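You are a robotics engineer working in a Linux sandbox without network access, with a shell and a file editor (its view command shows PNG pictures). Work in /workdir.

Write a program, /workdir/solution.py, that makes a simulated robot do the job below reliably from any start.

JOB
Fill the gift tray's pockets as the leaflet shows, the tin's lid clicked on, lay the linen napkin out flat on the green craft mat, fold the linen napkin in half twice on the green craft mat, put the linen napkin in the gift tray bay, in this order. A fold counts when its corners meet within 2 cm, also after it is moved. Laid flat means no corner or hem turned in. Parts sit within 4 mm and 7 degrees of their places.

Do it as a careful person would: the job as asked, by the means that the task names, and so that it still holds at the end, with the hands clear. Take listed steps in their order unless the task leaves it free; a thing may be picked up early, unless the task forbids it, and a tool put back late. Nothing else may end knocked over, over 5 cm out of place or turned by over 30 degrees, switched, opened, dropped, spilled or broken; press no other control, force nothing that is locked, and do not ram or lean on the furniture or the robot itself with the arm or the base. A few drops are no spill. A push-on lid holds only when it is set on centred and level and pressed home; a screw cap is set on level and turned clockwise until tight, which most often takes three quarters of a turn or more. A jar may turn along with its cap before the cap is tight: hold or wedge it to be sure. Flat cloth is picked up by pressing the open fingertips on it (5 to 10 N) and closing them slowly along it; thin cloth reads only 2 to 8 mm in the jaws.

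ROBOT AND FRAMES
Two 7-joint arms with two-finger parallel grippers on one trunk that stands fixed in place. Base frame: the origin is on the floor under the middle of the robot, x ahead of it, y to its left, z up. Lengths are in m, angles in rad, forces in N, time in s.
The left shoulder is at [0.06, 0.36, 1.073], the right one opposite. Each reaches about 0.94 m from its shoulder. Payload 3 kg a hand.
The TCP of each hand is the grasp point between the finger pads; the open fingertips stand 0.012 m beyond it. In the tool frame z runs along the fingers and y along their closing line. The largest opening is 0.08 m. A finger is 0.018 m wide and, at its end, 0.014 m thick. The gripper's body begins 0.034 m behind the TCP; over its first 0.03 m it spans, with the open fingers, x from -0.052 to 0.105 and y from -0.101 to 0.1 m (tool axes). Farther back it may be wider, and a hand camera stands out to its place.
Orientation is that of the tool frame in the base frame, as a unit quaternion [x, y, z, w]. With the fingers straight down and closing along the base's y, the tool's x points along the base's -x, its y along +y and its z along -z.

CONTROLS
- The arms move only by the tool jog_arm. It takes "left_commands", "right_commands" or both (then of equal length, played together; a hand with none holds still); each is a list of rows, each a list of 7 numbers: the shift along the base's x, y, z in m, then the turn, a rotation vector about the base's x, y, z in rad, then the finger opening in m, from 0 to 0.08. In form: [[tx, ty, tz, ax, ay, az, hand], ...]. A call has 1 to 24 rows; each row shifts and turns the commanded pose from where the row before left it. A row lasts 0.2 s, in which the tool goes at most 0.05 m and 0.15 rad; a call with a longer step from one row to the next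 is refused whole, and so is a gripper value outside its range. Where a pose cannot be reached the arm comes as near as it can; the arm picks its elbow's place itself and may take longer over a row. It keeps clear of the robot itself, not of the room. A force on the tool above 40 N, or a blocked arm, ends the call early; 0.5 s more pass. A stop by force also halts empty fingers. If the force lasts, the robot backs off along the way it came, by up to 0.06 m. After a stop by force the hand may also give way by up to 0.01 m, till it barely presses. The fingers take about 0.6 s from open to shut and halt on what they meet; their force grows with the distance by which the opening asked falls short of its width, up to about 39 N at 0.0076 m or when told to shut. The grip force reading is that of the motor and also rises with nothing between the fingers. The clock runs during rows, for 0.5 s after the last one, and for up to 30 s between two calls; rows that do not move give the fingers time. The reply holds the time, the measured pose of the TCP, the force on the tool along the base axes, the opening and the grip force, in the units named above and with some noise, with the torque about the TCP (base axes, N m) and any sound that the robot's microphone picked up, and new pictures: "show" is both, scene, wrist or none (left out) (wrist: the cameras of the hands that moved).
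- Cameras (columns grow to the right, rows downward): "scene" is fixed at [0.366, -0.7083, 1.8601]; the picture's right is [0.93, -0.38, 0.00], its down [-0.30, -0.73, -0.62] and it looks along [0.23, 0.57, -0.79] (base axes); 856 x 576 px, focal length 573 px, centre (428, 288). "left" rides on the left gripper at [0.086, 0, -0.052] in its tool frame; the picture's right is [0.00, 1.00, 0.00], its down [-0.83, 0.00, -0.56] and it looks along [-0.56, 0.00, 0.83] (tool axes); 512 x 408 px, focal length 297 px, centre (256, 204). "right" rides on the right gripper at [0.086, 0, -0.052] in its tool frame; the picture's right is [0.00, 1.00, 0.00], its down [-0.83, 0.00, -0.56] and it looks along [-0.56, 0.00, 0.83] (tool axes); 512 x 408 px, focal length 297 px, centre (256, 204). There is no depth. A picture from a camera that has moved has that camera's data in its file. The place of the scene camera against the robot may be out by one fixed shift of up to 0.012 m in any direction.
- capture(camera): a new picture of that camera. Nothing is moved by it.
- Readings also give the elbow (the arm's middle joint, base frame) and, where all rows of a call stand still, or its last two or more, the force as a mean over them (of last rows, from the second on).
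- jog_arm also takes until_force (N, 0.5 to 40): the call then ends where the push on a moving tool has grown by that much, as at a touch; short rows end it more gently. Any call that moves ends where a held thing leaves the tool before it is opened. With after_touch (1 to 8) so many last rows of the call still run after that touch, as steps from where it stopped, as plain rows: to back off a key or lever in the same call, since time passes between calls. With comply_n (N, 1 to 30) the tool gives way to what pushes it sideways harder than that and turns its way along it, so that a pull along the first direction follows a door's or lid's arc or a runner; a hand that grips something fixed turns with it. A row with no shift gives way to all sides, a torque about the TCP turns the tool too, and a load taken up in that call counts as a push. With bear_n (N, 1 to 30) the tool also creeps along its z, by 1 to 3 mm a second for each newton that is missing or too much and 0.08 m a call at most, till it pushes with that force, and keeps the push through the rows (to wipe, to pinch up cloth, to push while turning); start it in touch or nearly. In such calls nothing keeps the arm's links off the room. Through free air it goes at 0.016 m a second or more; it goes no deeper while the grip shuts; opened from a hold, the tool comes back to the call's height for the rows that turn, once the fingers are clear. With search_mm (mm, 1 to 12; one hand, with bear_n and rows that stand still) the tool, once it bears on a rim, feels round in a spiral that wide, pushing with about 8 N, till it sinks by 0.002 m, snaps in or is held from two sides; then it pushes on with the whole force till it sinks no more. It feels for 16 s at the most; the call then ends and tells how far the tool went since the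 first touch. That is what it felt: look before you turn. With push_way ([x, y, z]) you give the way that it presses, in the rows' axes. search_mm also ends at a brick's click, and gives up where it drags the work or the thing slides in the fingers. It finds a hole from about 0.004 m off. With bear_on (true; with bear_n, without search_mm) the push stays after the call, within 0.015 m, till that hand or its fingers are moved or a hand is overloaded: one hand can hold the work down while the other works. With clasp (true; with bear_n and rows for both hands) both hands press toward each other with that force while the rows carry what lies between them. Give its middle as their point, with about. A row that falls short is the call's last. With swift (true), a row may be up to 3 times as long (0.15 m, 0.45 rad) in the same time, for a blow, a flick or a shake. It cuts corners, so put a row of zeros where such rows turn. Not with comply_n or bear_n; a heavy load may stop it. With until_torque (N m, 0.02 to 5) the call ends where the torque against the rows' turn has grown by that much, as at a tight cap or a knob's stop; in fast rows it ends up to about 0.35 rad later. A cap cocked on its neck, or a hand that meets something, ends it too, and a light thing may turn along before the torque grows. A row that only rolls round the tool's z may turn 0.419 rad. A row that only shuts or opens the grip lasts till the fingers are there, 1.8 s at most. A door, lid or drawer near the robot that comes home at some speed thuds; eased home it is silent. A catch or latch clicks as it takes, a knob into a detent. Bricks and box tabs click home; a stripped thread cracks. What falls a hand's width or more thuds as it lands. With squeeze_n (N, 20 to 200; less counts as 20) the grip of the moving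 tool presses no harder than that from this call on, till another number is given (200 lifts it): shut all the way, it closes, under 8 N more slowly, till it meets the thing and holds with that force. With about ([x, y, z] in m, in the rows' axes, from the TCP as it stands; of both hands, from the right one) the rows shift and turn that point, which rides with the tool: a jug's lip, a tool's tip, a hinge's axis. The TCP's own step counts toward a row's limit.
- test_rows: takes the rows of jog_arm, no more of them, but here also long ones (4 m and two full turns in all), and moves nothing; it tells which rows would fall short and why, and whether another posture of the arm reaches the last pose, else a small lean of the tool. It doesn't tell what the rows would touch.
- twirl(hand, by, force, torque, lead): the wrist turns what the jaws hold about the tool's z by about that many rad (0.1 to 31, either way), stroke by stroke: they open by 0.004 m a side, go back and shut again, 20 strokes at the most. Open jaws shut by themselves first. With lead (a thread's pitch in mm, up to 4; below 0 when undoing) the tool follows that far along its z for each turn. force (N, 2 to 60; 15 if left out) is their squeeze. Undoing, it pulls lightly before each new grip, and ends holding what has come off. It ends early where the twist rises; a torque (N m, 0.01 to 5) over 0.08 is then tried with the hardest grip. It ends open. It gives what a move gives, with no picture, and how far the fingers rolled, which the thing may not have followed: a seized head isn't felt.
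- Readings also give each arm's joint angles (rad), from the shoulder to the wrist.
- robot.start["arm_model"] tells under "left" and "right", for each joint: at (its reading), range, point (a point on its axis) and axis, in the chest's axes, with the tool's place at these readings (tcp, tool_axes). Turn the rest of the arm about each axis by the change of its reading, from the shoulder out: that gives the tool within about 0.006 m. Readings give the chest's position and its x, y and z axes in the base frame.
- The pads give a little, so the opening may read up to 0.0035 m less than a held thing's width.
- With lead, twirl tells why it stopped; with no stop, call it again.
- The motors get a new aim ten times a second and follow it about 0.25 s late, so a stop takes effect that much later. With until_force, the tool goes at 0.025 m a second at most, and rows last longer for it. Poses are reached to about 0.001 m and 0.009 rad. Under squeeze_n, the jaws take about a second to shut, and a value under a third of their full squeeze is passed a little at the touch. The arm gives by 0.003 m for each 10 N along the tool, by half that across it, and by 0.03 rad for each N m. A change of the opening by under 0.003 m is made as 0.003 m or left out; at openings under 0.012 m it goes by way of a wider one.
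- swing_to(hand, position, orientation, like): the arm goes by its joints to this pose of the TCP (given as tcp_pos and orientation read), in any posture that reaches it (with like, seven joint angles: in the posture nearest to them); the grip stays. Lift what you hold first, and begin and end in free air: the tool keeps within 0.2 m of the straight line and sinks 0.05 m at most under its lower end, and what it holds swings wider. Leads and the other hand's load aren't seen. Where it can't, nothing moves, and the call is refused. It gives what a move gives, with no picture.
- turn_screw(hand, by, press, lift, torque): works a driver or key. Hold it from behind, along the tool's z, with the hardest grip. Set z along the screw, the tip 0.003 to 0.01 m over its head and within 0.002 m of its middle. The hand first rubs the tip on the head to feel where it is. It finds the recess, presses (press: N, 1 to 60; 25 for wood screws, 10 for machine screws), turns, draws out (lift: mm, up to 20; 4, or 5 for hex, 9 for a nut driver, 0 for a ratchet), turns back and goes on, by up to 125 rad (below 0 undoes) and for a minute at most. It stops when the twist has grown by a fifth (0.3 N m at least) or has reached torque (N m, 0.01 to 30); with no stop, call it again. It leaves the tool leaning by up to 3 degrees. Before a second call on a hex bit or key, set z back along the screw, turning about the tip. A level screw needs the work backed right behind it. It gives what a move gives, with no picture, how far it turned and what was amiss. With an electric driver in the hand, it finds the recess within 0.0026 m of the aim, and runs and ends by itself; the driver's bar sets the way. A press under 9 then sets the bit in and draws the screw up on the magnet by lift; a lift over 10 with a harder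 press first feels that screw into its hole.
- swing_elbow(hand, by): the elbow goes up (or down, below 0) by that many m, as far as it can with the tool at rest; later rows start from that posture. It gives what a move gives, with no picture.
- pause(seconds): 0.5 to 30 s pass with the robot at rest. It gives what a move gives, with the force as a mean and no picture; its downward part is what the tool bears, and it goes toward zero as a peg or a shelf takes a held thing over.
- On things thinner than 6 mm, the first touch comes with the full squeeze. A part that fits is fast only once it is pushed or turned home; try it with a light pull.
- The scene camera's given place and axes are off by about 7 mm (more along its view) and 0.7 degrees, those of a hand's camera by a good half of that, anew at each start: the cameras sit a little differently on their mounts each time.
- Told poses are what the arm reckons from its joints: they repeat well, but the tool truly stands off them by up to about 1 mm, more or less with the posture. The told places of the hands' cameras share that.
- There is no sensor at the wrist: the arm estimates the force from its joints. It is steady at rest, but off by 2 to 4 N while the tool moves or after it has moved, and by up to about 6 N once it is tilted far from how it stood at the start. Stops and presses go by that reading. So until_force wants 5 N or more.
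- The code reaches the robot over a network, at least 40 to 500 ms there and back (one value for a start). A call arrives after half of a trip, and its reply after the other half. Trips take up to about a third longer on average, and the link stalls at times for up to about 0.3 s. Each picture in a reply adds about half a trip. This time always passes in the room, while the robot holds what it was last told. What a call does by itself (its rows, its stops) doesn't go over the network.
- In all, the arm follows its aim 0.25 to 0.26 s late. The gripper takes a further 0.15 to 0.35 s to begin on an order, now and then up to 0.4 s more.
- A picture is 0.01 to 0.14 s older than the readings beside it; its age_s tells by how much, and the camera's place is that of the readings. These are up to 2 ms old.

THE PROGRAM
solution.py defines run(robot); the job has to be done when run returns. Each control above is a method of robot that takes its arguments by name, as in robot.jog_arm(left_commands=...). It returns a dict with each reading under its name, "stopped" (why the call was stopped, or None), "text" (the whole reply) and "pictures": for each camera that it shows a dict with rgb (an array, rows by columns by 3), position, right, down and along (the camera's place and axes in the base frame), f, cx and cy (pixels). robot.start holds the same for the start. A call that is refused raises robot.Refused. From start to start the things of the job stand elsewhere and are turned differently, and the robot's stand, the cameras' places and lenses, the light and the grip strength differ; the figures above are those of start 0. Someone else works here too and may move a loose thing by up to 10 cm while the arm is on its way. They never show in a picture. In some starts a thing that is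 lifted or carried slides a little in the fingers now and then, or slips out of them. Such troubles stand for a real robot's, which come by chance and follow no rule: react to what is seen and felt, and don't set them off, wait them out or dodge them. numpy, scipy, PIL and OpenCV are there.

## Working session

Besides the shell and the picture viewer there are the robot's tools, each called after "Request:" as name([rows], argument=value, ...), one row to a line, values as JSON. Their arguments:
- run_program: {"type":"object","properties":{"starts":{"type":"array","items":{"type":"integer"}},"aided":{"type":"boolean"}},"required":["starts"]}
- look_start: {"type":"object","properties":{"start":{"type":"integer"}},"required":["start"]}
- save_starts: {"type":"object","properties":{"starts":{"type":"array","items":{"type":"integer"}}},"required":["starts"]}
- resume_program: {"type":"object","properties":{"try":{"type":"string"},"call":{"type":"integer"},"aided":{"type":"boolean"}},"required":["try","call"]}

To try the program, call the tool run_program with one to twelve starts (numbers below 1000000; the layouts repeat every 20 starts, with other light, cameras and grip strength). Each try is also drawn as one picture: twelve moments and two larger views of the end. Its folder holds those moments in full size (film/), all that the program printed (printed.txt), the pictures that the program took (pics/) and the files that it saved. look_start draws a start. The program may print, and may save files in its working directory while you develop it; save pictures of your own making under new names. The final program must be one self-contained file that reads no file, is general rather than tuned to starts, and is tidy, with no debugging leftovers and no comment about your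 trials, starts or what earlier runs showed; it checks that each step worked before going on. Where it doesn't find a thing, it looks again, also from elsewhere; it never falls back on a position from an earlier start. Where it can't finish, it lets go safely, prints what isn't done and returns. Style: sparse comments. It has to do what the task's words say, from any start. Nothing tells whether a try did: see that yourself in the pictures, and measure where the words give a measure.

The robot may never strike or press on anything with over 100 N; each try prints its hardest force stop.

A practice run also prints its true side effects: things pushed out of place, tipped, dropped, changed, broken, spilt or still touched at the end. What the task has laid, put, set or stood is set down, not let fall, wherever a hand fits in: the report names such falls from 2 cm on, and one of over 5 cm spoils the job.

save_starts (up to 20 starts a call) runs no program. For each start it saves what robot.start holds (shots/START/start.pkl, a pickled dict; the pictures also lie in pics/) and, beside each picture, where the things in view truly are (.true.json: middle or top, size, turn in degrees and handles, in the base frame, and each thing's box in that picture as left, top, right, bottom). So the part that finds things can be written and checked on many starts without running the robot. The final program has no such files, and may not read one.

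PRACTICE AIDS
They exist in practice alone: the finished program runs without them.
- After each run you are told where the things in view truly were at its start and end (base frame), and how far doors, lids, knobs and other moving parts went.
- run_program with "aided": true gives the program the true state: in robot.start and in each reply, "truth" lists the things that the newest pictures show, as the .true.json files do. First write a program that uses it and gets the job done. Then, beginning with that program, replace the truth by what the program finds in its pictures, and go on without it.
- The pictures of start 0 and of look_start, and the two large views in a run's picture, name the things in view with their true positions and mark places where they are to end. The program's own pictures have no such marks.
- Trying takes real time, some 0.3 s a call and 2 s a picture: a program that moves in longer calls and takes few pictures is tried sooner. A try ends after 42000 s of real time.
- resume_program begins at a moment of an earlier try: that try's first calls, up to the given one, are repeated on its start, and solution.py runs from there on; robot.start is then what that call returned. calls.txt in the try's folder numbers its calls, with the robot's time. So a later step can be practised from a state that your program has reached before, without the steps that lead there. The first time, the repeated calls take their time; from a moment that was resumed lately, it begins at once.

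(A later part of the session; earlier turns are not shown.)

```bash
cd /workdir; cat src/cloth.py
```

```text
# ---------------------------------------------------------------- handling the napkin

TOUCH = MAT + TIPS
OTHER = {"left": "right", "right": "left"}
FLANK = {"left": 1, "right": -1}
FACING = {"left": np.radians(-90), "right": np.radians(107)}
SWEEP = {"left": np.radians([-125, -58]), "right": np.radians([85, 133])}
HIGHEST = {"left": 1.5, "right": 1.44}
LOWEST = {"left": 1.0, "right": 1.04}
RAISED = np.radians(34)
ONE_LAYER = 0.00185
BITE = 0.051
INSET = 0.016
BIAS = {"left": 0.0065, "right": -0.001}
ROUNDS = 8


def aslant(way, pitch):
    """Fingers toward this bearing and this far above level, the camera on top."""
    return upright(way + np.pi, -SQUARE - pitch)


def stance(hand, xy, yaw, floor=MAT, lean=0.0):
    """The pose that presses both fingertips down at xy, or None where it is out of reach."""
    for lean in sorted(np.radians(np.arange(-31, 23)), key=lambda a: abs(a - lean)):
        ahead = TIPS * np.sin(lean) - 0.007 * np.clip(lean / 0.1, -1, 1)
        pos = at(xy - ahead * heading(yaw), floor - 0.0007 + TIPS * np.cos(lean) + 0.007 * abs(np.sin(lean)))
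        if 0.26 < stretch(hand, pos, upright(yaw, lean)) < 0.694:
            return pos, upright(yaw, lean), lean
    return None


def into_reach(xy):
    """The least shift that lets the right hand pinch at this place."""
    away = xy - SHOULDER["right"][:2]
    return -unit(away) * max(norm(away) - 0.808, 0)


class Pinch:
    """Where and how a hand pinches; slide is the way it goes while it shuts."""

    def __init__(self, hand, xy, yaw, opening, slide=(0, 0), floor=MAT, lean=0.0):
        self.hand, self.xy, self.yaw, self.opening = hand, np.asarray(xy, float), yaw, opening
        self.slide = np.asarray(slide, float)
        self.pose = stance(hand, self.xy, yaw, floor, lean)


def side_pinch(hand, xy, inward, bite, floor=MAT, lean=0.0):
    """Closes evenly along a side with the camera outside, a little askew where the arm reaches no other way."""
    yaw = easy_yaw(hand, xy, bearing(inward), 2 * np.pi)
    pinches = [Pinch(hand, xy, yaw + FLANK[hand] * skew, bite, floor=floor, lean=lean) for skew in np.arange(0, 0.5, 0.06)]
    return next((p for p in pinches if p.pose), pinches[0])


def closing(opening, steps, slide=(0, 0)):
    """Rows that shut the fingers slowly; the slight rocking keeps the rows from waiting on the fingers."""
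    openings = [*np.linspace(opening, 0.013, steps)[1:], 0.0, 0.0, 0.0]
    return [[*np.divide(slide, len(openings)), 0, 0, 0, 0.02 * (-1) ** i, o] for i, o in enumerate(openings)]


class Hold:
    """Cloth held taut between both hands. Its angle is the bearing from the right hand to the left one, its height the left hand's."""

    def __init__(self, rig, width=None, leans=(0.0, 0.0), rise=0.0):
        span = (rig.pos("left") - rig.pos("right"))[:2]
        self.angle, self.width, self.rise = bearing(span), width or norm(span), rise
        self.leans, self.yaws = dict(zip(HANDS, leans)), {h: rig.yaw(h) - self.angle for h in HANDS}

    def station(self, xy, z, angle, roll=0.0, width=None):
        station = {}
        for hand in HANDS:
            pos = at(xy + FLANK[hand] * (width or self.width) / 2 * heading(angle), z + self.rise * (hand == "right"))
            rot = Rot.from_rotvec(at(-roll * heading(angle), 0)) * upright(angle + self.yaws[hand], self.leans[hand])
            station[hand] = pos, reaching(hand, pos, rot)
        return station

    def within_reach(self, xy, z, angle, roll):
        for _ in range(40):
            pos, rot = self.station(xy, z, angle, roll)["right"]
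            if stretch("right", pos, rot) <= 0.692:
                break
            xy = xy - 0.005 * heading(radial("right", pos) * (z > 0.9))
        return xy


class Napkin:
    """The work on the napkin."""

    def __init__(self, rig, packer):
        self.rig, self.packer = rig, packer
        self.mat, self.place, self.spot = None, None, None
        self.stage, self.dog_ear, self.leeway = "heaped", None, 0.0

    @property
    def tray(self):
        return self.packer.tray

    @property
    def bay(self):
        return Frame(self.tray.world(BAY), self.tray.yaw, (0.106, 0.108))

    # ------------------------------------------------------------ looking

    def view_from(self, xy, height):
        rig, xy, lean = self.rig, np.asarray(xy, float), np.radians(-20)
        yaw = float(np.clip(radial("left", xy), -0.3, 0.3))
        pos = viewpoint(at(xy - heading(yaw) * height * 0.15, MAT + height), yaw, lean)
        while stretch("left", pos, upright(yaw, lean)) > 0.68:
            pos, lean = pos - at(heading(radial("left", pos)) * 0.015, 0), lean + 0.03
        rig.travel(*rig.route("left", pos, yaw, lean, OPEN))
        rig.untwist("left")
        return rig.look("left")

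    def find_mat(self):
        """Finds the mat, the napkin's place at the corner that both arms reach, and the spot where the napkin is hung."""
        views, guess = [], self.tray.world([0.12, 0.48])
        for _ in range(4):
            views.append(self.view_from(guess - [0.02, 0], 0.58))
            for mat in map(green_area, (views[-1:], views)):
                if mat is not None and mat.half.min() > 0.255:
                    self.mat, self.place = mat, Frame(mat.world(0.012 - mat.half), mat.yaw, (0, 0))
                    self.spot = np.array([0.48, np.clip(mat.centre[1] - 0.2, 0.12, 0.17)])
                    while norm(self.place.world([0, SIDE]) - SHOULDER["left"][:2]) < 0.29 or self.place.centre[0] < 0.33:
                        self.place.centre = self.place.world([0.005, 0])
                    log("mat", mat.centre, mat.yaw, mat.half, "origin", self.place.centre)  #DBG
                    return
            guess = np.array([0.6, 0.4]) if mat is None else mat.centre
        raise Trouble("the mat was not found")

    def outline(self, view, z):
        mask = napkin_pixels(view, self.mat, self.packer.brown)
        shape = None if mask is None else Outline(view, mask, z)
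        if shape is not None:  #DBG
            dbg_shape(self, shape)  #DBG
        return shape

    def survey(self, xy, height=0.44, z=MAT + 0.002):
        for guess, above in ((xy, height), (self.mat.centre, 0.56), (self.tray.world([0.2, 0.06]), 0.5), (self.tray.centre, 0.5)):
            shape = self.outline(self.view_from(guess, above), z)
            if shape is not None and (shape.seen.mean() < 0.98 or norm(shape.centre - guess) > 0.12):
                shape = self.outline(self.view_from(shape.centre, height + 0.03), z)
            if shape is not None and shape.area > 0.004:
                return shape
        raise Trouble("the napkin was not found")

    def sight(self, hand, turn, z, top, depth):
        """What the hand's camera, at this height, sees of the hanging cloth from top down."""
        rot = aslant(FACING[hand] + 0.4 * turn, RAISED)
        pos = at(self.spot - 0.27 * heading(FACING[hand] + turn), z) - rot.apply(CAMERA_AT)
        self.move({hand: (at(pos, max(pos[2], LOWEST[hand])), rot, OPEN)}, {"rows": 1})
        return Screen(self.rig.look(hand), at(self.spot, top), depth)

    # ------------------------------------------------------------ moves

    def move(self, *stations, **options):
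        stopped = self.rig.travel(*stations, **options)
        if stopped:
            raise Trouble(f"a move ended early: {stopped}")

    def lifted(self, hand, by, shift=(0, 0)):
        """The pose of a hand that rises from where it aims."""
        pos, rot = self.rig.aim[hand]
        return pos + at(shift, by), reaching(hand, pos + at(shift, by), rot)

    def park(self):
        """Takes the right hand out of the way, past the left one if need be."""
        rig = self.rig
        for _ in range(3):
            pos = rig.pos("right")
            if not rig.travel({"right": (at(pos - [0, 0.03, 0], max(pos[2], 0.88)),)}, *rig.route("right", at([0.40, self.tray.centre[1] - 0.32], 1.02), 0.3, 0.0)):
                break
            rig.travel(*rig.route("left", at([0.5, rig.pos("left")[1] + 0.1], max(rig.pos("left")[2], 1.1)), 0.3))
            rig.untwist("left")
        rig.untwist("right")

    def hover(self, pinches, above=0.05):
        if any(p.pose is None for p in pinches):
            raise Trouble("the napkin is out of reach")
        wide = 0.04 * (len(pinches) > 1)
        for p in sorted(pinches, key=lambda p: p.hand):
            self.move(*self.rig.route(p.hand, p.pose[0] + [0, FLANK[p.hand] * wide, above + wide / 2], p.yaw, p.pose[2], p.opening))
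        self.move(*({p.hand: (p.pose[0] + UP * z, p.pose[1]) for p in pinches} | {"pace": 0.03} for z in (0.04, 0.018)))
        self.rig.settle(*(p.hand for p in pinches))

    def pinch(self, *pinches, above=0.05):
        """Sets the fingertips down and closes them along the cloth, without a rest in between."""
        rig, rows = self.rig, {}
        self.hover(pinches, above)
        for p in pinches:
            down = np.r_[p.pose[0] - rig.pos(p.hand), (p.pose[1] * rig.rot(p.hand).inv()).as_rotvec()]
            rows[p.hand] = [[*(down * t), p.opening] for t in (0.4, 0.3, 0.2, 0.1)] + closing(p.opening, int(p.opening / 0.0065), p.slide)
        rig.play(rows, squeeze_n=200)
        for p in pinches: rig.look(p.hand)  #DBG
        rig.travel({p.hand: (rig.pos(p.hand) + UP * 0.025,) for p in pinches} | {"pace": 0.013})
        return all(self.holds(p.hand) for p in pinches)

    def holds(self, hand):
        return self.rig.grip[hand] < 0.01 and self.rig.width(hand) >= 0.0011

    def check(self, *hands):
        for hand in hands:
            if not self.holds(hand):
                raise Trouble(f"the {hand} hand holds no cloth")

    def drop(self, *hands):
        self.rig.travel({h: (None, None, 0.04) for h in hands}, {h: self.lifted(h, 0.08) for h in hands})

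    def abandon(self):
        """Sets down on the mat whatever the hands still hold, and takes them clear."""
        rig = self.rig
        holders = sorted(filter(self.holds, HANDS), key=lambda h: rig.pos(h)[2])
        if max(rig.pos(h)[2] for h in holders or HANDS) < TOUCH + 0.05:
            holders = []
        for hand in HANDS:
            if hand not in holders[-1:]:
                pos = rig.pos(hand)
                aside = at(pos[:2] + [0, FLANK[hand] * 0.12 * (pos[2] > 0.95)], max(pos[2], 0.95))
                rig.travel({hand: (None, None, 0.05)}, {hand: (aside, reaching(hand, aside, rig.rot(hand)))})
        if "right" not in holders[-1:]:
            self.park()
        if "left" not in holders[-1:]:
            rig.travel(*rig.route("left", at(self.place.world([0.2, 0.42]), 1.15), 0.0))
        for hand in holders[-1:]:
            xy = self.place.world([0.1, 0.08] if hand == "right" else [0.2, 0.2])
            for place, z in ((rig.pos(hand), 1.25), (xy + [0.06, 0], 1.2), (xy, TOUCH + 0.03)):
                rig.travel(*rig.route(hand, at(place, z), radial(hand, place)), pace=0.035)
            self.drop(hand)
            self.park()

    def glide(self, hold, xy, z, angle):
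        """Carries the hold gently, rising first."""
        left, right = map(self.rig.pos, HANDS)
        start = np.r_[(left + right)[:2] / 2, hold.angle, norm((left - right)[:2]), left[2]]
        way = np.r_[xy, angle, hold.width, z] - start
        n = 4 + int(max(norm(way[:2]) + abs(way[2]) * hold.width / 2, abs(way[2]) * 0.35, abs(way[4])) / 0.03)
        stations = []
        for t in np.arange(1, n + 1) / n:
            s = start + way * np.repeat([0.5 - 0.5 * np.cos(np.pi * t), np.sin(SQUARE * t)], (4, 1))
            stations.append(hold.station(s[:2], s[4], s[2], width=s[3]))
        self.move(*stations, {"rows": 3})
        self.rig.settle(*HANDS)
        self.check(*HANDS)

    def draw(self, hold, end, angle, path, pace=0.035, roll=0.0):
        """Lifts the cloth clear, then draws it toward the robot through distances from the end and heights, the fingertips trailing by roll."""
        steps = []
        for i, (distance, height) in enumerate(path):
            local, trail = self.mat.local(end) + [distance, 0], roll * min(i / 2, 1)
            xy = self.mat.world([min(local[0], self.mat.half[0] - 0.06), local[1]])
            steps.append((hold.within_reach(xy, TOUCH + height, angle, trail), TOUCH + height, angle, trail))
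        log("DRAW", [np.round(self.place.local(s[0]), 3).tolist() for s in steps])  #DBG
        self.glide(hold, *steps[0][:3])
        self.rig.look("left")  #DBG
        self.move(*(hold.station(*step) for step in steps[1:]), pace=pace)
        self.check(*HANDS)

    def shove(self, xy, yaw, path, floor):
        """The left fingertips press on the cloth and take it along a path of places and turns."""
        yaw = easy_yaw("left", xy, yaw, turn=path[-1][1])
        path = [(xy, 0.0)] + path
        presses = [Pinch("left", place, yaw + turn, OPEN, floor=floor) for place, turn in path]
        if any(p.pose is None for p in presses):
            raise Trouble("the napkin is out of reach")
        self.hover(presses[:1])
        stations = [{"left": b.pose[:2], "rows": int(max(norm(b.xy - a.xy) / 0.018, abs(b.yaw - a.yaw) / 0.12)) + 1} for a, b in zip(presses, presses[1:])]
        self.rig.travel({"left": presses[0].pose[:2], "pace": 0.005}, *stations, {"left": (presses[-1].pose[0] + UP * 0.06,), "pace": 0.025})

    # ------------------------------------------------------------ opening it out in the air

    def grab(self, shape, by_top):
        """The left hand takes the napkin and hangs it up: a heap by its top, a folded one by its top layer at the open corner."""
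        rig, folded = self.rig, self.stage == "folded"
        core = shape.core(0.025 if folded else 0.04)
        wanted = shape.centre if by_top else shape.quad[2 if folded else 3 if self.dog_ear is None else self.dog_ear]
        beyond = np.abs(norm(core - SHOULDER["left"][:2], axis=1) - 0.59) - 0.23
        on_rim = self.tray.holds(core, -0.045) & ~self.bay.holds(core, 0.045)
        xy = core[np.argmin(norm(core - wanted, axis=1) + 10 * np.maximum(beyond, 0) + on_rim)]
        floor = MAT + 0.003 * self.tray.holds(xy) + 0.001 * np.clip(SIDE ** 2 / shape.area - 1, 0, 4)
        yaw = self.tray.yaw - SQUARE if self.tray.holds(xy) else radial("left", xy)
        pinches = [Pinch("left", xy, yaw, bite, floor=floor - deeper) for bite, deeper in ((0.035, 0), (0.06, 0), (0.07, 0.002))[not folded:]]
        if by_top and pinches[0].pose:
            pos, _, lean = pinches[0].pose
            self.move(*rig.route("left", pos + UP * 0.1, yaw, lean, 0.04))
            for height in (0.04, 0.02):
                if not self.holds("left"):
                    self.move({"left": (None, None, 0.04)}, {"left": (pos + UP * height,), "pace": 0.015}, {"left": (None, None, 0.0)}, squeeze_n=200)
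        for pinch in pinches:
            if not self.holds("left"):
                self.pinch(pinch, above=0.08)
        self.check("left")
        self.stage = "heaped"
        self.move(*rig.route("left", at(xy + 0.1 * (self.spot - xy), 1.0), yaw), pace=0.035)
< truncated lines 295-401 >
...* (yaw - inward) - 1.83) + 1.83
                log("WOUND", side, np.degrees(wound))  #DBG
                return SQUARE + 2 * np.pi * round((yaw - side * wound - inward) / (2 * np.pi))
            yaws.insert(0, yaw)
            depth = 0.013 if bites[-1] else depth + 0.005
        return None

    def taut_width(self):
        """Draws the hands apart till the hem pulls at them. Tells how far apart they hold it without a pull."""
        rig, pulls = self.rig, []
        while len(pulls) < 7 and (not pulls or pulls[-1] < min(pulls) + 3):
            self.move({h: (rig.aim[h][0] + [0, FLANK[h] * 0.003, 0],) for h in HANDS}, {"rows": 2})
            pulls.append((rig.force("right") - rig.force("left"))[1] / 2)
        log("PULLS", np.array(pulls), norm(rig.aim["left"][0] - rig.aim["right"][0]))  #DBG
        return norm(rig.aim["left"][0] - rig.aim["right"][0]) - 0.008

    def unfurl(self):
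        """Ends with the napkin hanging open from two neighbouring corners."""
        rig = self.rig
        for swap, spare in enumerate((0.0, 0.0002, 0.0002, 0.002)):
            self.hand_over("right")
            self.hand_over("left", comb=self.dog_ear is not None and not swap)
            yaw = self.second_corner(ONE_LAYER + spare) if rig.width("left") < ONE_LAYER + 0.0003 + 0.001 * (swap > 1) else None
            if yaw is not None:
                break
            self.move(*rig.route("left", at(self.spot, 1.41), 1.5, 0.0))
        else:
            raise Trouble("no second corner came free")
        tag("lay")  #DBG
        yaw = float(np.clip(yaw, radial("left", self.place.world([0, SIDE])) - 3.45, 1.5))
        log("untwist", np.degrees(yaw))  #DBG
        self.move(*rig.route("left", rig.pos("left") - UP * 0.02, yaw, 0.0))
        yaws, lean = {"left": yaw, "right": radial("right", self.place.centre) - 1.96}, np.radians(-15)
        self.level(at(self.spot + [0, 0.03], 1.2), 0.272, {h: upright(yaws[h], lean) for h in HANDS})
        self.check(*HANDS)
        hold = Hold(rig, self.taut_width(), (lean, lean))
        hold.yaws = {h: yaws[h] - SQUARE for h in HANDS}
        return hold

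    def lay(self, hold):
        """Draws the napkin out on the mat toward the robot, brushing its lower hem back first."""
        end = self.place.world([0.032, SIDE / 2 + 0.002])
        run = min(self.mat.half[0] - 0.06 - self.mat.local(end)[0], 0.42)
        self.draw(hold, end, self.mat.yaw + SQUARE - 0.04,
                  [(run, 0.355), (run - 0.01, 0.332), (run - 0.05, 0.312), (run - 0.09, 0.288), (0.16, 0.14), (0.035, 0.045), (0, 0.026)])
        self.rig.look("left"); self.rig.look("right")  #DBG
        self.drop(*HANDS)
        self.stage = "spread"
        self.park()

    def smooth(self, shape, middle, stretched):
        """Both hands press beside two opposite corners and draw them apart, till the napkin is square about this middle."""
        tag("S")  #DBG
        presses, goals, diagonal = [], {}, self.mat.yaw + np.pi / 4
        for hand, k in (("right", 0), ("left", 2)):
            inward, least = unit(shape.quad[k - 2] - shape.quad[k]), max(0.036, 2 * min(shape.blunt[k], 0.025) + 0.02)
            inset = next((d for d in np.arange(least, 0.1, 0.004) if depth_in(shape.points, shape.quad[k] + inward * d) > 0.017), 0.1)
            presses.append(Pinch(hand, shape.quad[k] + inward * inset, diagonal, 0.012))
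            goal = middle + FLANK[hand] * ((SIDE + stretched) / 2 ** 0.5 - inset) * heading(diagonal)
            goals[hand] = stance(hand, goal, diagonal, lean=presses[-1].pose[2] if presses[-1].pose else 0.0)
        if None in goals.values():
            raise Trouble("the napkin is out of reach")
        self.hover(presses, 0.04)
        self.move({p.hand: p.pose[:2] for p in presses} | {"pace": 0.005}, {h: goal[:2] for h, goal in goals.items()} | {"pace": 0.008, "rows": 5},
                  {h: (goal[0] + UP * 0.06,) for h, goal in goals.items()} | {"pace": 0.02})
        self.park()

    def onto_mat(self, middle):
        local = self.place.local(middle) - SIDE / 2
        return (np.clip(local, -0.002, [0.05, 0.03]) - local) @ self.place.axes

    def toward_right_hand(self, middle):
        return into_reach(middle - (SIDE / 2 - 0.016) * self.place.axes[1])

    def even_out(self, shift_of):
        """Smooths the napkin till it lies flat and square, and needs no further shift."""
        stretched = 0.0
        for attempt in range(4):
            tag("o")  #DBG
            shape, slack = self.survey(self.place.world([0.17, 0.19])), min(0.0016 * attempt, 0.0033) + self.leeway
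            spread, middle = shape.area / SIDE ** 2, shape.quad[::2].mean(0)
            self.dog_ear = int(np.argmax(shape.blunt)) if spread > 0.93 and 0.0095 < shape.blunt.max() < 0.035 else None
            if (shape.is_oblong((0.323, 0.342), (0.323, 0.342), 0.0058 + slack, 0.0058 + slack) and abs(shape.skew) < 0.007 + 2 * slack
                    and norm(shift_of(middle)) < 0.005 and abs(shape.turn - self.mat.yaw) < 0.03):
                return shape
            if spread < (0.8, 0.92, 0.945, 2)[attempt] or shape.blunt.max() > 0.04:
                break
            stretched += np.clip(0.35 * shape.skew, -0.003, 0.003) * (attempt > 0)
            self.smooth(shape, middle + shift_of(middle), stretched)
        raise Trouble("the napkin does not lie flat")

    def flatten(self, shape, by_top):
        """Lays the napkin flat on the mat, then brings its right hem within the right hand's reach."""
        tag("grab")  #DBG
        self.grab(shape, by_top)
        self.lay(self.unfurl())
        shape = self.even_out(self.onto_mat)
        return self.even_out(self.toward_right_hand) if norm(self.toward_right_hand(shape.quad.mean(0))) > 0.005 else shape

    # ------------------------------------------------------------ folding

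    def drape(self, hold, end, path, roll=0.0):
        """Lays the doubled cloth down behind the hands and lets its crease tip over."""
        rig, way = self.rig, -heading(self.mat.yaw)
        self.draw(hold, end, self.mat.yaw + SQUARE, path, 0.03, roll)
        rig.look("left")  #DBG
        rig.travel({h: (rig.aim[h][0] + at(way * 0.012, 0.002), None, 0.03) for h in HANDS} | {"rows": 4})
        rig.travel({h: self.lifted(h, 0.012, way * 0.04) for h in HANDS} | {"pace": 0.015},
                   {h: self.lifted(h, 0.1, way * 0.04 + [0, FLANK[h] * 0.02]) for h in HANDS})
        self.park()

    def expect(self, shape, length, width, dent, blunt):
        more = np.array([-0.5, 0.5]) * self.leeway
        dbg_gaps(shape.is_oblong(length + more, width + more, dent + self.leeway, blunt + self.leeway))  #DBG
        if dbg_lenient(): return shape  #DBG
        if not shape.is_oblong(length + more, width + more, dent + self.leeway, blunt + self.leeway):
            raise Trouble("the napkin's corners do not meet")
        return shape

    def first_fold(self, shape):
        """Both hands lift the napkin by the middles of its side hems."""
        tag("F1")  #DBG
        ends = {"right": shape.quad[:2].mean(0), "left": shape.quad[2:].mean(0)}
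        line = unit(ends["left"] - ends["right"])
        pinches = [side_pinch(h, ends[h] - FLANK[h] * line * INSET - BIAS[h] * across(line), -FLANK[h] * line, BITE) for h in HANDS]
        self.pinch(*pinches, above=0.04)
        self.check(*HANDS)
        self.stage = "folded"
        end = self.place.world([max(0.022, 0.445 - self.place.centre[0]), 0.162])
        self.drape(Hold(self.rig, leans=[p.pose[2] for p in pinches]), end, [(0.192, 0.172), (0.147, 0.122), (0.075, 0.075), (0.025, 0.03), (0, 0.007)])
        tag("o1")  #DBG
        return self.expect(self.survey(end + [0.06, 0], 0.38, MAT + 0.003), (0.161, 0.174), (0.326, 0.346), 0.0072, 0.0095)

    def turn_strip(self, shape):
        """Turns the strip on the mat till it points at the robot, its crease to the right."""
        tag("R")  #DBG
        angle = bearing(shape.quad[2:].mean(0) - shape.quad[:2].mean(0)) - SQUARE
        turn, end = wrap(self.mat.yaw + SQUARE - angle), np.array([0.17, 0.135])
        while end[1] > 0.088 and norm(self.place.world(end - [0, 0.068]) - SHOULDER["right"][:2]) > 0.77:
            end[1] -= 0.005
        end = self.place.world(end) + into_reach(self.place.world(end - [0, 0.068]))
        self.shove(shape.quad.mean(0), angle, [(self.place.world([0.185, 0.19]), 0.3 * turn), (self.place.world([0.185, 0.17]), 0.7 * turn), (end, turn)], MAT)
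        tag("o1b")  #DBG
        return self.expect(self.survey(end, 0.38, MAT + 0.003), (0.324, 0.348), (0.16, 0.176), 0.009, 0.011)

    def arch(self, shape):
        """The right hand lifts the strip by its crease, so that both layers stand as one arch, whose open side the left hand takes."""
        rig, line = self.rig, across(heading(shape.turn))
        pinch = side_pinch("right", shape.quad[:2].mean(0) + INSET * line + 0.0015 * heading(shape.turn), line, BITE, MAT - 0.0013, np.radians(22))
        yaw, goal = easy_yaw("left", shape.centre, bearing(-line), 2 * np.pi), at(pinch.xy + 0.136 * line, MAT + 0.042)
        log("ARCH skew", np.degrees(pinch.yaw - bearing(line)), pinch.pose and np.degrees(pinch.pose[2]), self.place.local(pinch.xy))  #DBG
        self.move(*rig.route("left", goal + at(0.072 * line, 0.048), yaw, np.radians(36), 0.075))
        self.pinch(pinch, above=0.04)
        self.check("right")
        top = pinch.pose[0] + at(0.0195 * line, 0.089)
        self.move({"right": (top, reaching("right", top, upright(pinch.yaw, np.radians(8))))}, pace=0.015)
        self.move({"left": (goal + at(0.04 * line, 0.01),)}, {"left": (goal,), "pace": 0.015})
        rig.look("left")  #DBG
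        rig.play({"left": closing(0.075, 8)}, squeeze_n=200)
        rig.look("left"); print("w%d/%d" % (rig.width("left") * 1e4, rig.width("right") * 1e4), end=" ")  #DBG
        self.check(*HANDS)
        if rig.width("left") < 0.0027:
            raise Trouble("the left hand holds only one layer")
        return {"left": yaw, "right": pinch.yaw}

    def second_fold(self, shape):
        """Swings the arch level about the right hand and drapes it."""
        tag("F2")  #DBG
        rig, yaws = self.rig, self.arch(shape)
        leans, pivot, span = np.radians([16.4, 27.6]), rig.pos("right"), rig.pos("left") - rig.pos("right")
        swing = Rot.from_rotvec(at(heading(shape.turn) * np.radians(19.6), 0))
        places = pivot + UP * 0.02 + swing.apply(span - 0.002 * unit(span)), pivot + UP * 0.02
        self.move({h: (pos, reaching(h, pos, upright(yaws[h], lean))) for h, pos, lean in zip(HANDS, places, leans)} | {"rows": 5}, {"rows": 2})
        end = self.place.world([max(0.045, 0.46 - self.place.centre[0]), max(self.place.local(shape.centre)[1], 0.1)])
        self.drape(Hold(rig, leans=leans, rise=places[1][2] - places[0][2]), end,
                   [(0.22, 0.175), (0.19, 0.14), (0.1, 0.08), (0.04, 0.045), (0, 0.028)], np.radians(25))
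        tag("o2")  #DBG
        shape = self.survey(end + [0.065, 0], 0.28, MAT + 0.005)
        return self.expect(shape, (0.16, 0.177), (0.16, 0.177), 0.008, 0.0095)

    # ------------------------------------------------------------ stowing

    def line_up(self, shape, goal):
        """Slides the packet along the mat and sets it square to the tray."""
        tag("U")  #DBG
        middle, turn = shape.quad.mean(0), wrap(self.tray.yaw - shape.turn)
        self.shove(middle + 0.025 * heading(shape.turn), shape.turn,
                   [(middle + t * (goal - middle) + 0.025 * heading(self.tray.yaw), t * turn) for t in (0.4, 0.7, 1)], MAT + 0.002)
        tag("o2b")  #DBG
        return self.expect(self.survey(goal, 0.28, MAT + 0.005), (0.159, 0.179), (0.159, 0.179), 0.0095, 0.011)

    def stow(self, shape):
        """Takes the packet by its closed corner and draws it over the rim into the bay."""
        tag("refind")  #DBG
        self.move(*self.rig.route("left", at(self.place.world([0.15, 0.35]), 1.05), 0.0))
        self.packer.refind_tray()
        self.park()
        rig, way, goal, inner = self.rig, -unit(self.tray.axes.sum(0)), self.bay.world([0.012, 0]), 0.035
        shape = self.line_up(shape, goal - way * 0.335)
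        tag("T")  #DBG
        bite = inner + 0.012
        pinch = Pinch("left", shape.quad[0] + way * (bite / 2 - inner), bearing(way) + SQUARE, bite, -way * (bite - 0.008) / 2, MAT + 0.002)
        self.pinch(pinch, above=0.06)
        self.check("left")
        start, end = rig.pos("left")[:2], goal + way * (norm(shape.quad[0] - shape.quad.mean(0)) - inner + 0.01)
        self.move({"left": (at(start + way * 0.02, 0.795), upright(pinch.yaw))}, {"left": (at(end - way * 0.04, 0.795),)},
                  {"left": (at(end, RIM + TIPS + 0.004),)}, pace=0.015)
        rig.look("left")  #DBG
        rig.travel({"left": (None, None, 0.04), "rows": 4})
        rig.travel({"left": (at(end + way * 0.015, 0.8),), "pace": 0.01}, {"left": (at(end + way * 0.015, 0.88),)})

    def centre_in_bay(self):
        """Slides the packet off the rim where it rests on it."""
        for attempt in range(4):
            tag("o3")  #DBG
            shape = self.survey(self.bay.centre, 0.3, MAT + 0.008)
            off, turn = self.bay.local(shape.quad.mean(0)), wrap(self.bay.yaw - shape.turn)
            log("BAY", off, np.degrees(turn), self.bay.half - np.abs(self.bay.local(shape.points)).max(0))  #DBG
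            if self.bay.holds(shape.points, 0.003).all():
                return self.expect(shape, (0.157, 0.183), (0.157, 0.183), 0.011, 0.014)
            if attempt == 3 or norm(off) > 0.08:
                raise Trouble("the napkin does not lie in the bay")
            tag("C"); print("C", end=" ")  #DBG
            press = np.clip(off, -0.03, 0.03)
            self.shove(self.bay.world(press), self.bay.yaw - SQUARE - turn / 2, [(self.bay.world(np.clip(press - off, -0.03, 0.03)), turn)], MAT + 0.005)

    def work(self):
        """Does the job from the opening out to the stowing, and over again where a step fails."""
        self.park()
        self.find_mat()
        guess = self.tray.world([0.21, 0.065])
        for attempt in range(ROUNDS):
            if time.time() - _T0 > V["wall"]: raise Trouble("wall")  #DBG
            tag("o0"); print("|", end=" ")  #DBG
            self.leeway = 0.001 * max(attempt - 3, 0)
            shape, guess = self.survey(guess), self.place.world([0.17, 0.19])
            try:
                shape = self.flatten(shape, self.stage == "heaped" and attempt % 2 == 0)
                self.stow(self.second_fold(self.turn_strip(self.first_fold(shape))))
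                self.centre_in_bay()
                if dbg_again(self): continue  #DBG
                return
            except SETBACKS as trouble:
                dbg_trouble(trouble)  #DBG
                print(f"Starting over with the napkin: {trouble}")  #FINAL
                self.abandon()
        raise Trouble("every round with the napkin failed")
```

```bash
cd /workdir; sed -n 290,405p src/cloth.py; cat src/main.py; cat src/dbg.py src/xlib4.py src/xres.py src/x30.py
```

```text
            if not self.holds("left"):
                self.pinch(pinch, above=0.08)
        self.check("left")
        self.stage = "heaped"
        self.move(*rig.route("left", at(xy + 0.1 * (self.spot - xy), 1.0), yaw), pace=0.035)
        self.move(*rig.route("left", at(xy + 0.6 * (self.spot - xy), 1.25), 0.3), pace=0.035)
        self.move(*rig.route("left", at(self.spot, HIGHEST["left"]), SQUARE, np.radians(-60)), pace=0.035)

    def approach(self, hand, point, way, opening):
        """Brings the raised fingers round a point of the hanging cloth. Tells the way back."""
        way = np.clip(FACING[hand] + wrap(way - FACING[hand], np.pi), *SWEEP[hand])
        back = -at(heading(way), 0.25)
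        self.move({hand: (point + 0.08 * back, aslant(way, RAISED), opening)}, {hand: (point + 0.04 * back,), "pace": 0.025},
                  {hand: (point,), "pace": 0.014})
        self.rig.look(hand)  #DBG
        return 0.12 * back * [1, 1, 0]

    def take(self, hand, point, way, opening, side=0, most=OPEN):
        """Closes on a point of the hanging cloth, the finger on that side at rest. Backs off from an empty or too thick bite."""
        back, aside = self.approach(hand, point, way, opening), at(across(heading(way)) * side * 0.45 * opening, 0)
        self.move(*({hand: (point + t * aside, None, opening * (1 - t))} for t in (0.2, 0.4, 0.6, 1) if side), {hand: (None, None, 0.0)}, squeeze_n=200)
        dbg_take(self.rig, hand, way)  #DBG
        if side: self.rig.look(hand)  #DBG
        bite = self.rig.width(hand) * self.holds(hand)
        if not 0 < bite < most:
            self.move({hand: (point, None, opening)}, {hand: (point + back,)})
        return bite

    def comb(self, hand, tip, way):
        """Draws the nearly shut fingers down over the hanging tip, which turns a dog-ear out."""
        tag("comb"); print("comb", end=" ")  #DBG
        back = self.approach(hand, tip + UP * 0.038, way, OPEN)
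        self.move({hand: (None, None, 0.004)})
        self.rig.look(hand)  #DBG
        self.rig.travel({hand: (tip - UP * 0.04,)}, pace=0.005, until_force=12)
        self.rig.look(hand)  #DBG
        self.move({hand: (None, None, OPEN)}, {hand: (tip - UP * 0.04 + back,)})

    def level(self, middle, apart, rots):
        """Swings both hands about each other till they are level, never farther apart than the cloth allows."""
        rig = self.rig
        start, span = (rig.pos("left") + rig.pos("right")) / 2, rig.pos("left") - rig.pos("right")
        swing = Rot.align_vectors([[0, 1, 0]], [span])[0].as_rotvec()
        turns = {h: (rots[h] * rig.rot(h).inv()).as_rotvec() for h in HANDS}
        stations = []
        for t in np.arange(1, 9) / 8:
            half = Rot.from_rotvec(swing * t).apply(span) * (1 + t * (apart / norm(span) - 1)) / 2
            stations.append({h: (start + t * (middle - start) + FLANK[h] * half, Rot.from_rotvec(turns[h] * t) * rig.rot(h)) for h in HANDS})
        self.move(*stations, pace=0.03)

    def lowest_tip(self, hand):
        """The lowest tip of what the other hand holds, and the bearing along which it lies."""
        top, screens = HIGHEST[OTHER[hand]], []
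        for drop in (0.36, 0.22):
            screens = [self.sight(hand, 0, top - drop, top - 0.04, 0.48)]
            if low := screens[0].lowest():
                screens += [self.sight(hand, aside, min(low[0][2], 1.32), low[0][2] + 0.14, 0.2) for aside in (-0.42, 0.42)]
                break
        found = hanging_tip(screens)
        dbg_tip(self.rig, OTHER[hand], found)  #DBG
        if found is None or norm(found[0][:2] - self.spot) > 0.16 or not 0.11 < top - found[0][2] < 0.485:
            raise Trouble("no tip of the napkin hangs free")
        return found

    def hand_over(self, hand, comb=False):
        """The hand takes the lowest tip of what the other one holds, which then lets go."""
        rig, holder = self.rig, OTHER[hand]
        tag("tip " + hand)  #DBG
        if time.time() - _T0 > V["wall"]: raise SystemError("wall")  #DBG
        if rig.rot(hand).apply(UP)[2] < -0.85:
            self.move(*rig.route(hand, at(self.spot + [0, FLANK[hand] * 0.36], 1.12), FACING[hand] + FLANK[hand] * (np.pi - 0.2), -0.35, OPEN))
        for attempt in range(4):
            turn = attempt % 2 * (0.4 if hand == "right" else 0.28)
            self.move({holder: (at(self.spot, HIGHEST[holder]), aslant(FACING[holder] - turn, np.radians(-30)))}, pace=0.025)
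            self.check(holder)
            if comb and not attempt:
                self.comb(hand, *self.lowest_tip(hand))
            tip, way = self.lowest_tip(hand)
            if self.take(hand, tip + UP * (0.016 + 0.005 * (hand == "right") + 0.009 * attempt), way, 0.075):
                break
        self.check(hand)
        self.level(at(self.spot, 1.33), np.clip(norm(rig.pos("left") - rig.pos("right")), 0.12, 0.22), {h: aslant(FACING[h], np.radians(-50)) for h in HANDS})
        self.check(hand)
        self.move({holder: (None, None, 0.05)}, {holder: (at(self.spot + [0, FLANK[holder] * 0.24], 1.3),)})

    def second_corner(self, thickest):
        """The right hand takes the higher of the two corners that hang beside the left hand's. Tells the yaw that untwists the hem."""
        rig, top = self.rig, at(self.spot, 1.41)
        tag("B")  #DBG
        self.move(*rig.route("left", top, 1.5, 0.0), pace=0.025)
        yaws, bites, depth = list(np.radians([-65, -130, -195, 5, 70])), [], 0.017
        for attempt in range(10):
            if not yaws or attempt > 7 + len(bites) or len(bites) > 2 or np.count_nonzero(bites) > 1:
                break
            yaw = yaws.pop(0)
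            self.move(*rig.route("left", top, yaw, 0.0), {"rows": 8})
            self.check("left")
            found = outer_corner([self.sight("right", turn, top[2] - drop, top[2] - 0.19, 0.18) for turn, drop in ((0, 0.22), (-0.42, 0.32), (0.42, 0.32))])
            dbg_corner(rig, yaw, found)  #DBG
            if found is None or not 0.23 < top[2] - found[0][2] < 0.303:
                continue
            tip, hem, side = found
            inward = bearing(top - tip)
            way = bearing(hem) + np.clip(wrap(inward - bearing(hem)), -0.6, 0.6)
            turn = wrap(FACING["right"] - side * 0.3 - way)
            way = np.clip(FACING["right"] + wrap(way - FACING["right"]), *SWEEP["right"])
            if abs(wrap(way - bearing(hem))) > 0.9 or abs(wrap(way - inward)) > 1.15:
                yaws.insert(0, np.clip(wrap(yaw + turn + 1.2) - 1.2, -3.9, 1.5))
                continue
            bites.append(self.take("right", tip + depth * unit(hem + unit(top - tip)), way, 0.03, side, thickest))
            if self.holds("right"):
                wound = wrap(side * (yaw - inward) - 1.83) + 1.83
                log("WOUND", side, np.degrees(wound))  #DBG
                return SQUARE + 2 * np.pi * round((yaw - side * wound - inward) / (2 * np.pi))
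            yaws.insert(0, yaw)
            depth = 0.013 if bites[-1] else depth + 0.005


# ---------------------------------------------------------------- the job

def persist(step, times=3):
    for left in reversed(range(times)):
        try:
            return step()
        except SETBACKS as trouble:
            if not left:
                raise
            print(f"Trying again: {trouble}")


def run(robot):
    rig = Rig(robot)
    packer = Packer(rig)
    napkin = Napkin(rig, packer)
    try:
        tag("prep")  #DBG
        persist(packer.prepare)
        if V["fill"]:  #DBG
         persist(packer.fill, 2)  #DBG
        persist(packer.fill, 2)  #FINAL
        tag("mat"); print("filled", end=" ")  #DBG
        napkin.work()
        print("Done: the tray is filled and the folded napkin lies in its bay.")  #FINAL
    except SETBACKS as trouble:
        log(traceback.format_exc())  #DBG
        undone = [f"seating the {part.name}" for part in PARTS if part not in packer.seated]
        undone += ["clicking the lid on"] * (not packer.clicked) + ["laying out, folding and stowing the napkin"]
        print(f"Stopped: {trouble}. Not done: {', '.join(undone)}.")
        with contextlib.suppress(Trouble):
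            if napkin.place is None:
                packer.set_back()
            else:
                napkin.abandon()


# ---------------------------------------------------------------- development only
import time, json, traceback
np.set_printoptions(precision=4, suppress=True, linewidth=200)
_T0 = time.time()
_LOG = open('log.txt', 'w')
_PICS = open('pics.jsonl', 'w')
TRUTH = {}
TAG = ['']
def log(*a):
    print(*a, file=_LOG); _LOG.flush()
def tag(s):
    TAG[0] = s; log('##', s)
def _truth(reply):
    for t in reply.get('truth', []) or []:
        TRUTH[t['name']] = t
def dbg_init(rig):
    _truth(rig.robot.start); rig.ncall = 0
    if 'left_tcp_pos' not in rig.state:
        rig.call('pause', seconds=0.5)
    for h in HANDS:
        rig.grip[h] = 0.0 if rig.state[h + '_finger_force'] > 3 else min(OPEN, rig.width(h))
def dbg_call(rig, control, arguments, reply):
    rig.ncall += 1
    _truth(reply)
    for c, p in (reply.get('pictures') or {}).items():
        n = [t for t in reply.get('truth', []) or [] if t['name'] == 'linen napkin']
        print(json.dumps(dict(call=rig.ncall, cam=c, tag=TAG[0], truth=reply.get('truth'), mount=list(rig.mount.get(c, np.zeros(6))),
              state={k: v for k, v in rig.state.items() if k.startswith(c + '_')})), file=_PICS); _PICS.flush()
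        log(f"{rig.ncall} pic {c}", *([n[0]["own_corners"], n[0]["lies_open"], n[0]["top_z"]] if n and TAG[0] not in NAMES and TAG[0] != "prep" else []))
    if 't' in reply:
        hs = [h for h in HANDS if h + '_commands' in arguments or arguments.get('hand') == h] or HANDS
        opts = {k: v for k, v in arguments.items() if not k.endswith('_commands')}
        extra = [l for l in reply['text'].splitlines() if not l.startswith(('t:', 'left_', 'right_', 'chest', 'left joints allow', 'right joints allow'))]
        log(f"{rig.ncall} t{reply['t']:.1f} w{time.time() - _T0:.0f} {control[:3]}", opts or '',
            *[f"{h[0].upper()} {reply[h + '_tcp_pos']} F{reply[h + '_contact_force']} g{reply[h + '_grip_width']} {reply[h + '_finger_force']}N q{[round(x, 2) for x in reply[h + '_joint angles']]}" for h in hs], *extra)
def own(rig=None):
    return np.array(TRUTH['linen napkin']['own_corners'])
KEYS={0: [0.5045, 0.2239, 1.0019, 0.4455, -0.7401, 1.0078], 1: [0.4825, 0.0552, 1.001, 0.4407, -0.2865, 1.0281], 2: [0.5672, 0.1374, 1.0884, 0.4096, -0.3438, 1.0205], 3: [0.5424, 0.433, 1.0233, 0.4055, -0.0625, 1.0859], 4: [0.6522, 0.1412, 1.0043, 0.4503, -0.3028, 1.0163], 5: [0.5143, 0.1981, 1.0829, 0.4838, -0.2006, 1.0265], 6: [0.608, 0.1616, 1.0622, 0.5004, -0.2942, 0.9942], 7: [0.4968, 0.1637, 1.0355, 0.5921, -0.22, 1.0062], 8: [0.6512, 0.2378, 1.0629, 0.5819, -0.2793, 0.9965], 9: [0.6437, 0.1803, 1.0487, 0.4988, -0.2137, 0.9944], 10: [0.4718, 0.2329, 0.9857, 0.5518, -0.1617, 1.0091], 11: [0.4782, 0.2186, 1.0223, 0.5694, -0.2033, 0.9887], 12: [0.5613, 0.2581, 1.0586, 0.5896, -0.2763, 1.0504], 13: [0.5546, 0.3562, 0.9852, 0.6297, -0.1465, 0.9944], 14: [0.568, 0.2035, 1.0897, 0.6045, -0.2814, 0.995], 15: [0.6053, 0.1941, 1.0828, 0.4809, -0.2229, 1.0728], 16: [0.6344, 0.2862, 1.0479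, 0.4961, -0.2771, 1.0092], 17: [0.5786, 0.2273, 1.0855, 0.5713, -0.245, 1.069], 18: [0.602, 0.3055, 1.054, 0.5494, -0.2562, 1.0914], 19: [0.4819, 0.0565, 1.0174, 0.5727, -0.3296, 1.0744]}
def which(robot):
    v = np.array(robot.start['left_tcp_pos'] + robot.start['right_tcp_pos'])
    return min(KEYS, key=lambda k: np.abs(v - KEYS[k]).sum())
NAMES=dict(tin='candle tin',cup='votive cup',lid='tin lid',candle='votive candle',matchbox='matchbox',vial='sealed scent vial')
def dbg_part(what, part, pose):
    t = TRUTH.get(NAMES[part.name])
    if t is None or pose is None: return log(what, part.name, pose, t and t['centre'])
    c = placed(pose, [[0, 0, part.height / 2]])[0]
    log(what, part.name, 'err', ((c - t['centre']) * 1000).round(1), 'true', t['centre'], t['foot_top_z'], 'tilt', t['tilt'], '' if part.round else round(float(np.degrees(wrap(pose[5] - np.radians(t['yaw']), np.pi))), 1))
import os
V = dict(depth=0.016, depthB=0.017, open=0.075, open2=0.03, swaps=3, b1=0.051, b2=0.08, lenient={}, in1=0.016, in2=0.016, inner=0.035, lift=0.795, wall=4600, again=3600,
         bias=dict(left=0.003, right=-0.001), along=0.0, fill=False, press=0.005, step=0.0065, ease=0.008, hem=0.002)
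ORDER = [3, 13, 0, 10, 8, 5, 1, 9, 14, 4, 11, 6]
def aided(f):
    return lambda *a: f(*a) if 'linen napkin' in TRUTH else None
def mm(x):
    return np.round(np.asarray(x) * 1000).astype(int).tolist()
def dbg_shape(nap, s):
    t = TRUTH.get('linen napkin'); extra = ''
    if t:
        c = own(); d = c[:, :2] - c[:, :2].mean(0); o = c[[int(np.argmax(d @ k)) for k in CORNERS]]
        extra = ('open', t['lies_open'], 'true', mm(norm(o - np.roll(o, 1, 0), axis=1)), mm(norm(o[1] - o[3]) - norm(o[0] - o[2])), 'z', mm(o[:, 2] - MAT), 'top', mm(t['top_z'] - MAT))
        if TAG[0] == 'o': print('=%d' % (100 * t['lies_open']), end=' ')
    log('SHAPE', TAG[0], mm(s.sides), 'skew', mm(s.skew), 'dent %.1f' % (s.dent * 1000), 'blunt', mm(s.blunt), 'area %.3f' % (s.area / SIDE ** 2), 'at', mm(nap.place.local(s.quad[0])), *extra)
def dbg_gaps(ok):
    if 'linen napkin' not in TRUTH: return print(TAG[0], '+' if ok else '-', end=' ')
    c = own(); n = 2 if TAG[0].startswith('o1') else 6; d = sorted(1000 * norm(c[i] - c[j]) for i in range(4) for j in range(i))[n - 1]
    log('GAPS', TAG[0], int(d), ok, mm(c - c.mean(0)), mm(TRUTH['linen napkin']['top_z'] - MAT))
    if not (ok and TAG[0].endswith('b')): print('%s:%d%s' % (TAG[0], d, '+' if ok else '-'), end=' ')
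@aided
def dbg_tip(rig, holder, found):
    c = own(); log('TIP', holder, 'hang', mm(np.sort(rig.pos(holder)[2] - c[:, 2])), found and mm(found[0] - c[np.argmin(c[:, 2])]), found and np.degrees(found[1]))
    if TAG[0] == 'tip right': print('.', end='')
def dbg_take(rig, hand, way):
    if TAG[0] == 'B': print('b%d' % (rig.width(hand) * 1e4), end='')
    log('TAKE', hand, np.degrees(way).round(), rig.width(hand), 'linen napkin' in TRUTH and mm(norm(own() - rig.pos(hand), axis=1).min()))
@aided
def dbg_corner(rig, yaw, found):
    c = own(); c = c[np.argsort(-c[:, 2])]; p = rig.pos('left')
    log('CORNER yaw', np.degrees(yaw).round(), 'B', mm(c[1] - p), 'D', mm(c[2] - p), found and ('err', mm(found[0] - c[1]), round(np.degrees(bearing(found[1]))), int(found[2])))
def dbg_trouble(e):
    log('TROUBLE', TAG[0], e)
    if 'meet' not in str(e) and 'flat' not in str(e): print('!' + TAG[0], str(e)[-16:] if 'early' not in str(e) else str(e)[20:60], end='; ')
def dbg_again(nap):
    print('DONE@%d' % (time.time() - _T0), end=' '); log('DONE')
    return time.time() - _T0 < V['again']
def dbg_lenient():
    if 'linen napkin' not in TRUTH: return False
    c = own(); n = 2 if TAG[0].startswith('o1') else 6
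    return sorted(1000 * norm(c[i] - c[j]) for i in range(4) for j in range(i))[n - 1] < V['lenient'].get(TAG[0][:2], 0)
def guarded(f):
    def run(robot):
        try: f(robot)
        except Trouble as e: log('TROUBLE', e); print('END', TAG[0], str(e)[:80])
        except SystemError: print('WALL')
        except Exception: log(traceback.format_exc()); print(traceback.format_exc()[-400:])
    return run
def begin(robot):
    rig = Rig(robot); packer = Packer(rig); tag('prep'); packer.prepare()
    if V['fill']: packer.fill(); print('filled', end=' ')
    tag('mat'); return Napkin(rig, packer)
def closeups(nap, shape, bay=False):
    rig = nap.rig; t = TAG[0]; tag('V'); q = shape.quad
    try:
        for way, z, lean in ((-0.75 * np.pi, 0.06 + 0.01 * bay, 0.3),):
            yaw = easy_yaw('left', q[2], way, 2 * np.pi); p = at(q[2] + heading(way) * 0.03, MAT + z)
            nap.move(*rig.route('left', p + UP * 0.06, yaw, lean, OPEN), {'left': (p,)}); rig.look('left'); nap.move({'left': (p + UP * 0.08,)})
    except Trouble as e: log('no closeup', e)
    tag(t)
STATES = {
 24: dict(rim=[0.514,-0.1804,0.768,0,0,0.0009], mat=(0.6375,0.3), place=(0.387,0.024), right=[0.00218,0.00216,-0.00031,0.00153,0.00204,0.00697], left=[0.00432,-0.0032,-0.00031,-0.01012,0.00074,-0.00045]),
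 28: dict(rim=[0.5651,-0.1308,0.768,0,0,-0.0016], mat=(0.6855,0.3495), place=(0.435,0.075), right=[0.00157,0.00149,0.00862,0.00381,-0.00082,-0.00082], left=[-0.00285,0.00254,0.00093,-0.00418,0.00215,-0.00632]),
 33: dict(rim=[0.415,0.0696,0.768,0,0,0.0003], mat=(0.537,0.5505), place=(0.333,0.276), right=[-0.0037,-0.0013,-0.0027,0.005,-0.0024,0.0003], left=[0.0009,0.0011,0.0039,-0.0076,0.0043,-0.0076])}
def resume(robot, k, stage='folded'):
    s = STATES[k]; rig = Rig(robot); rig.mount = {h: np.array(s[h]) for h in HANDS}
    packer = Packer(rig); packer.rim = np.array(s['rim'], float); packer.brown = 0.37
    nap = Napkin(rig, packer); nap.mat = Frame(s['mat'], 0.0, (0.2625, 0.287)); nap.place = Frame(s['place'], 0.0, (0, 0))
    nap.spot = np.array([0.48, np.clip(nap.mat.centre[1] - 0.2, 0.12, 0.17)]); nap.stage = stage
    return nap
V.update(fill=True, lenient={}, wall=7500, again=0); log(V)
run = guarded(run)
```

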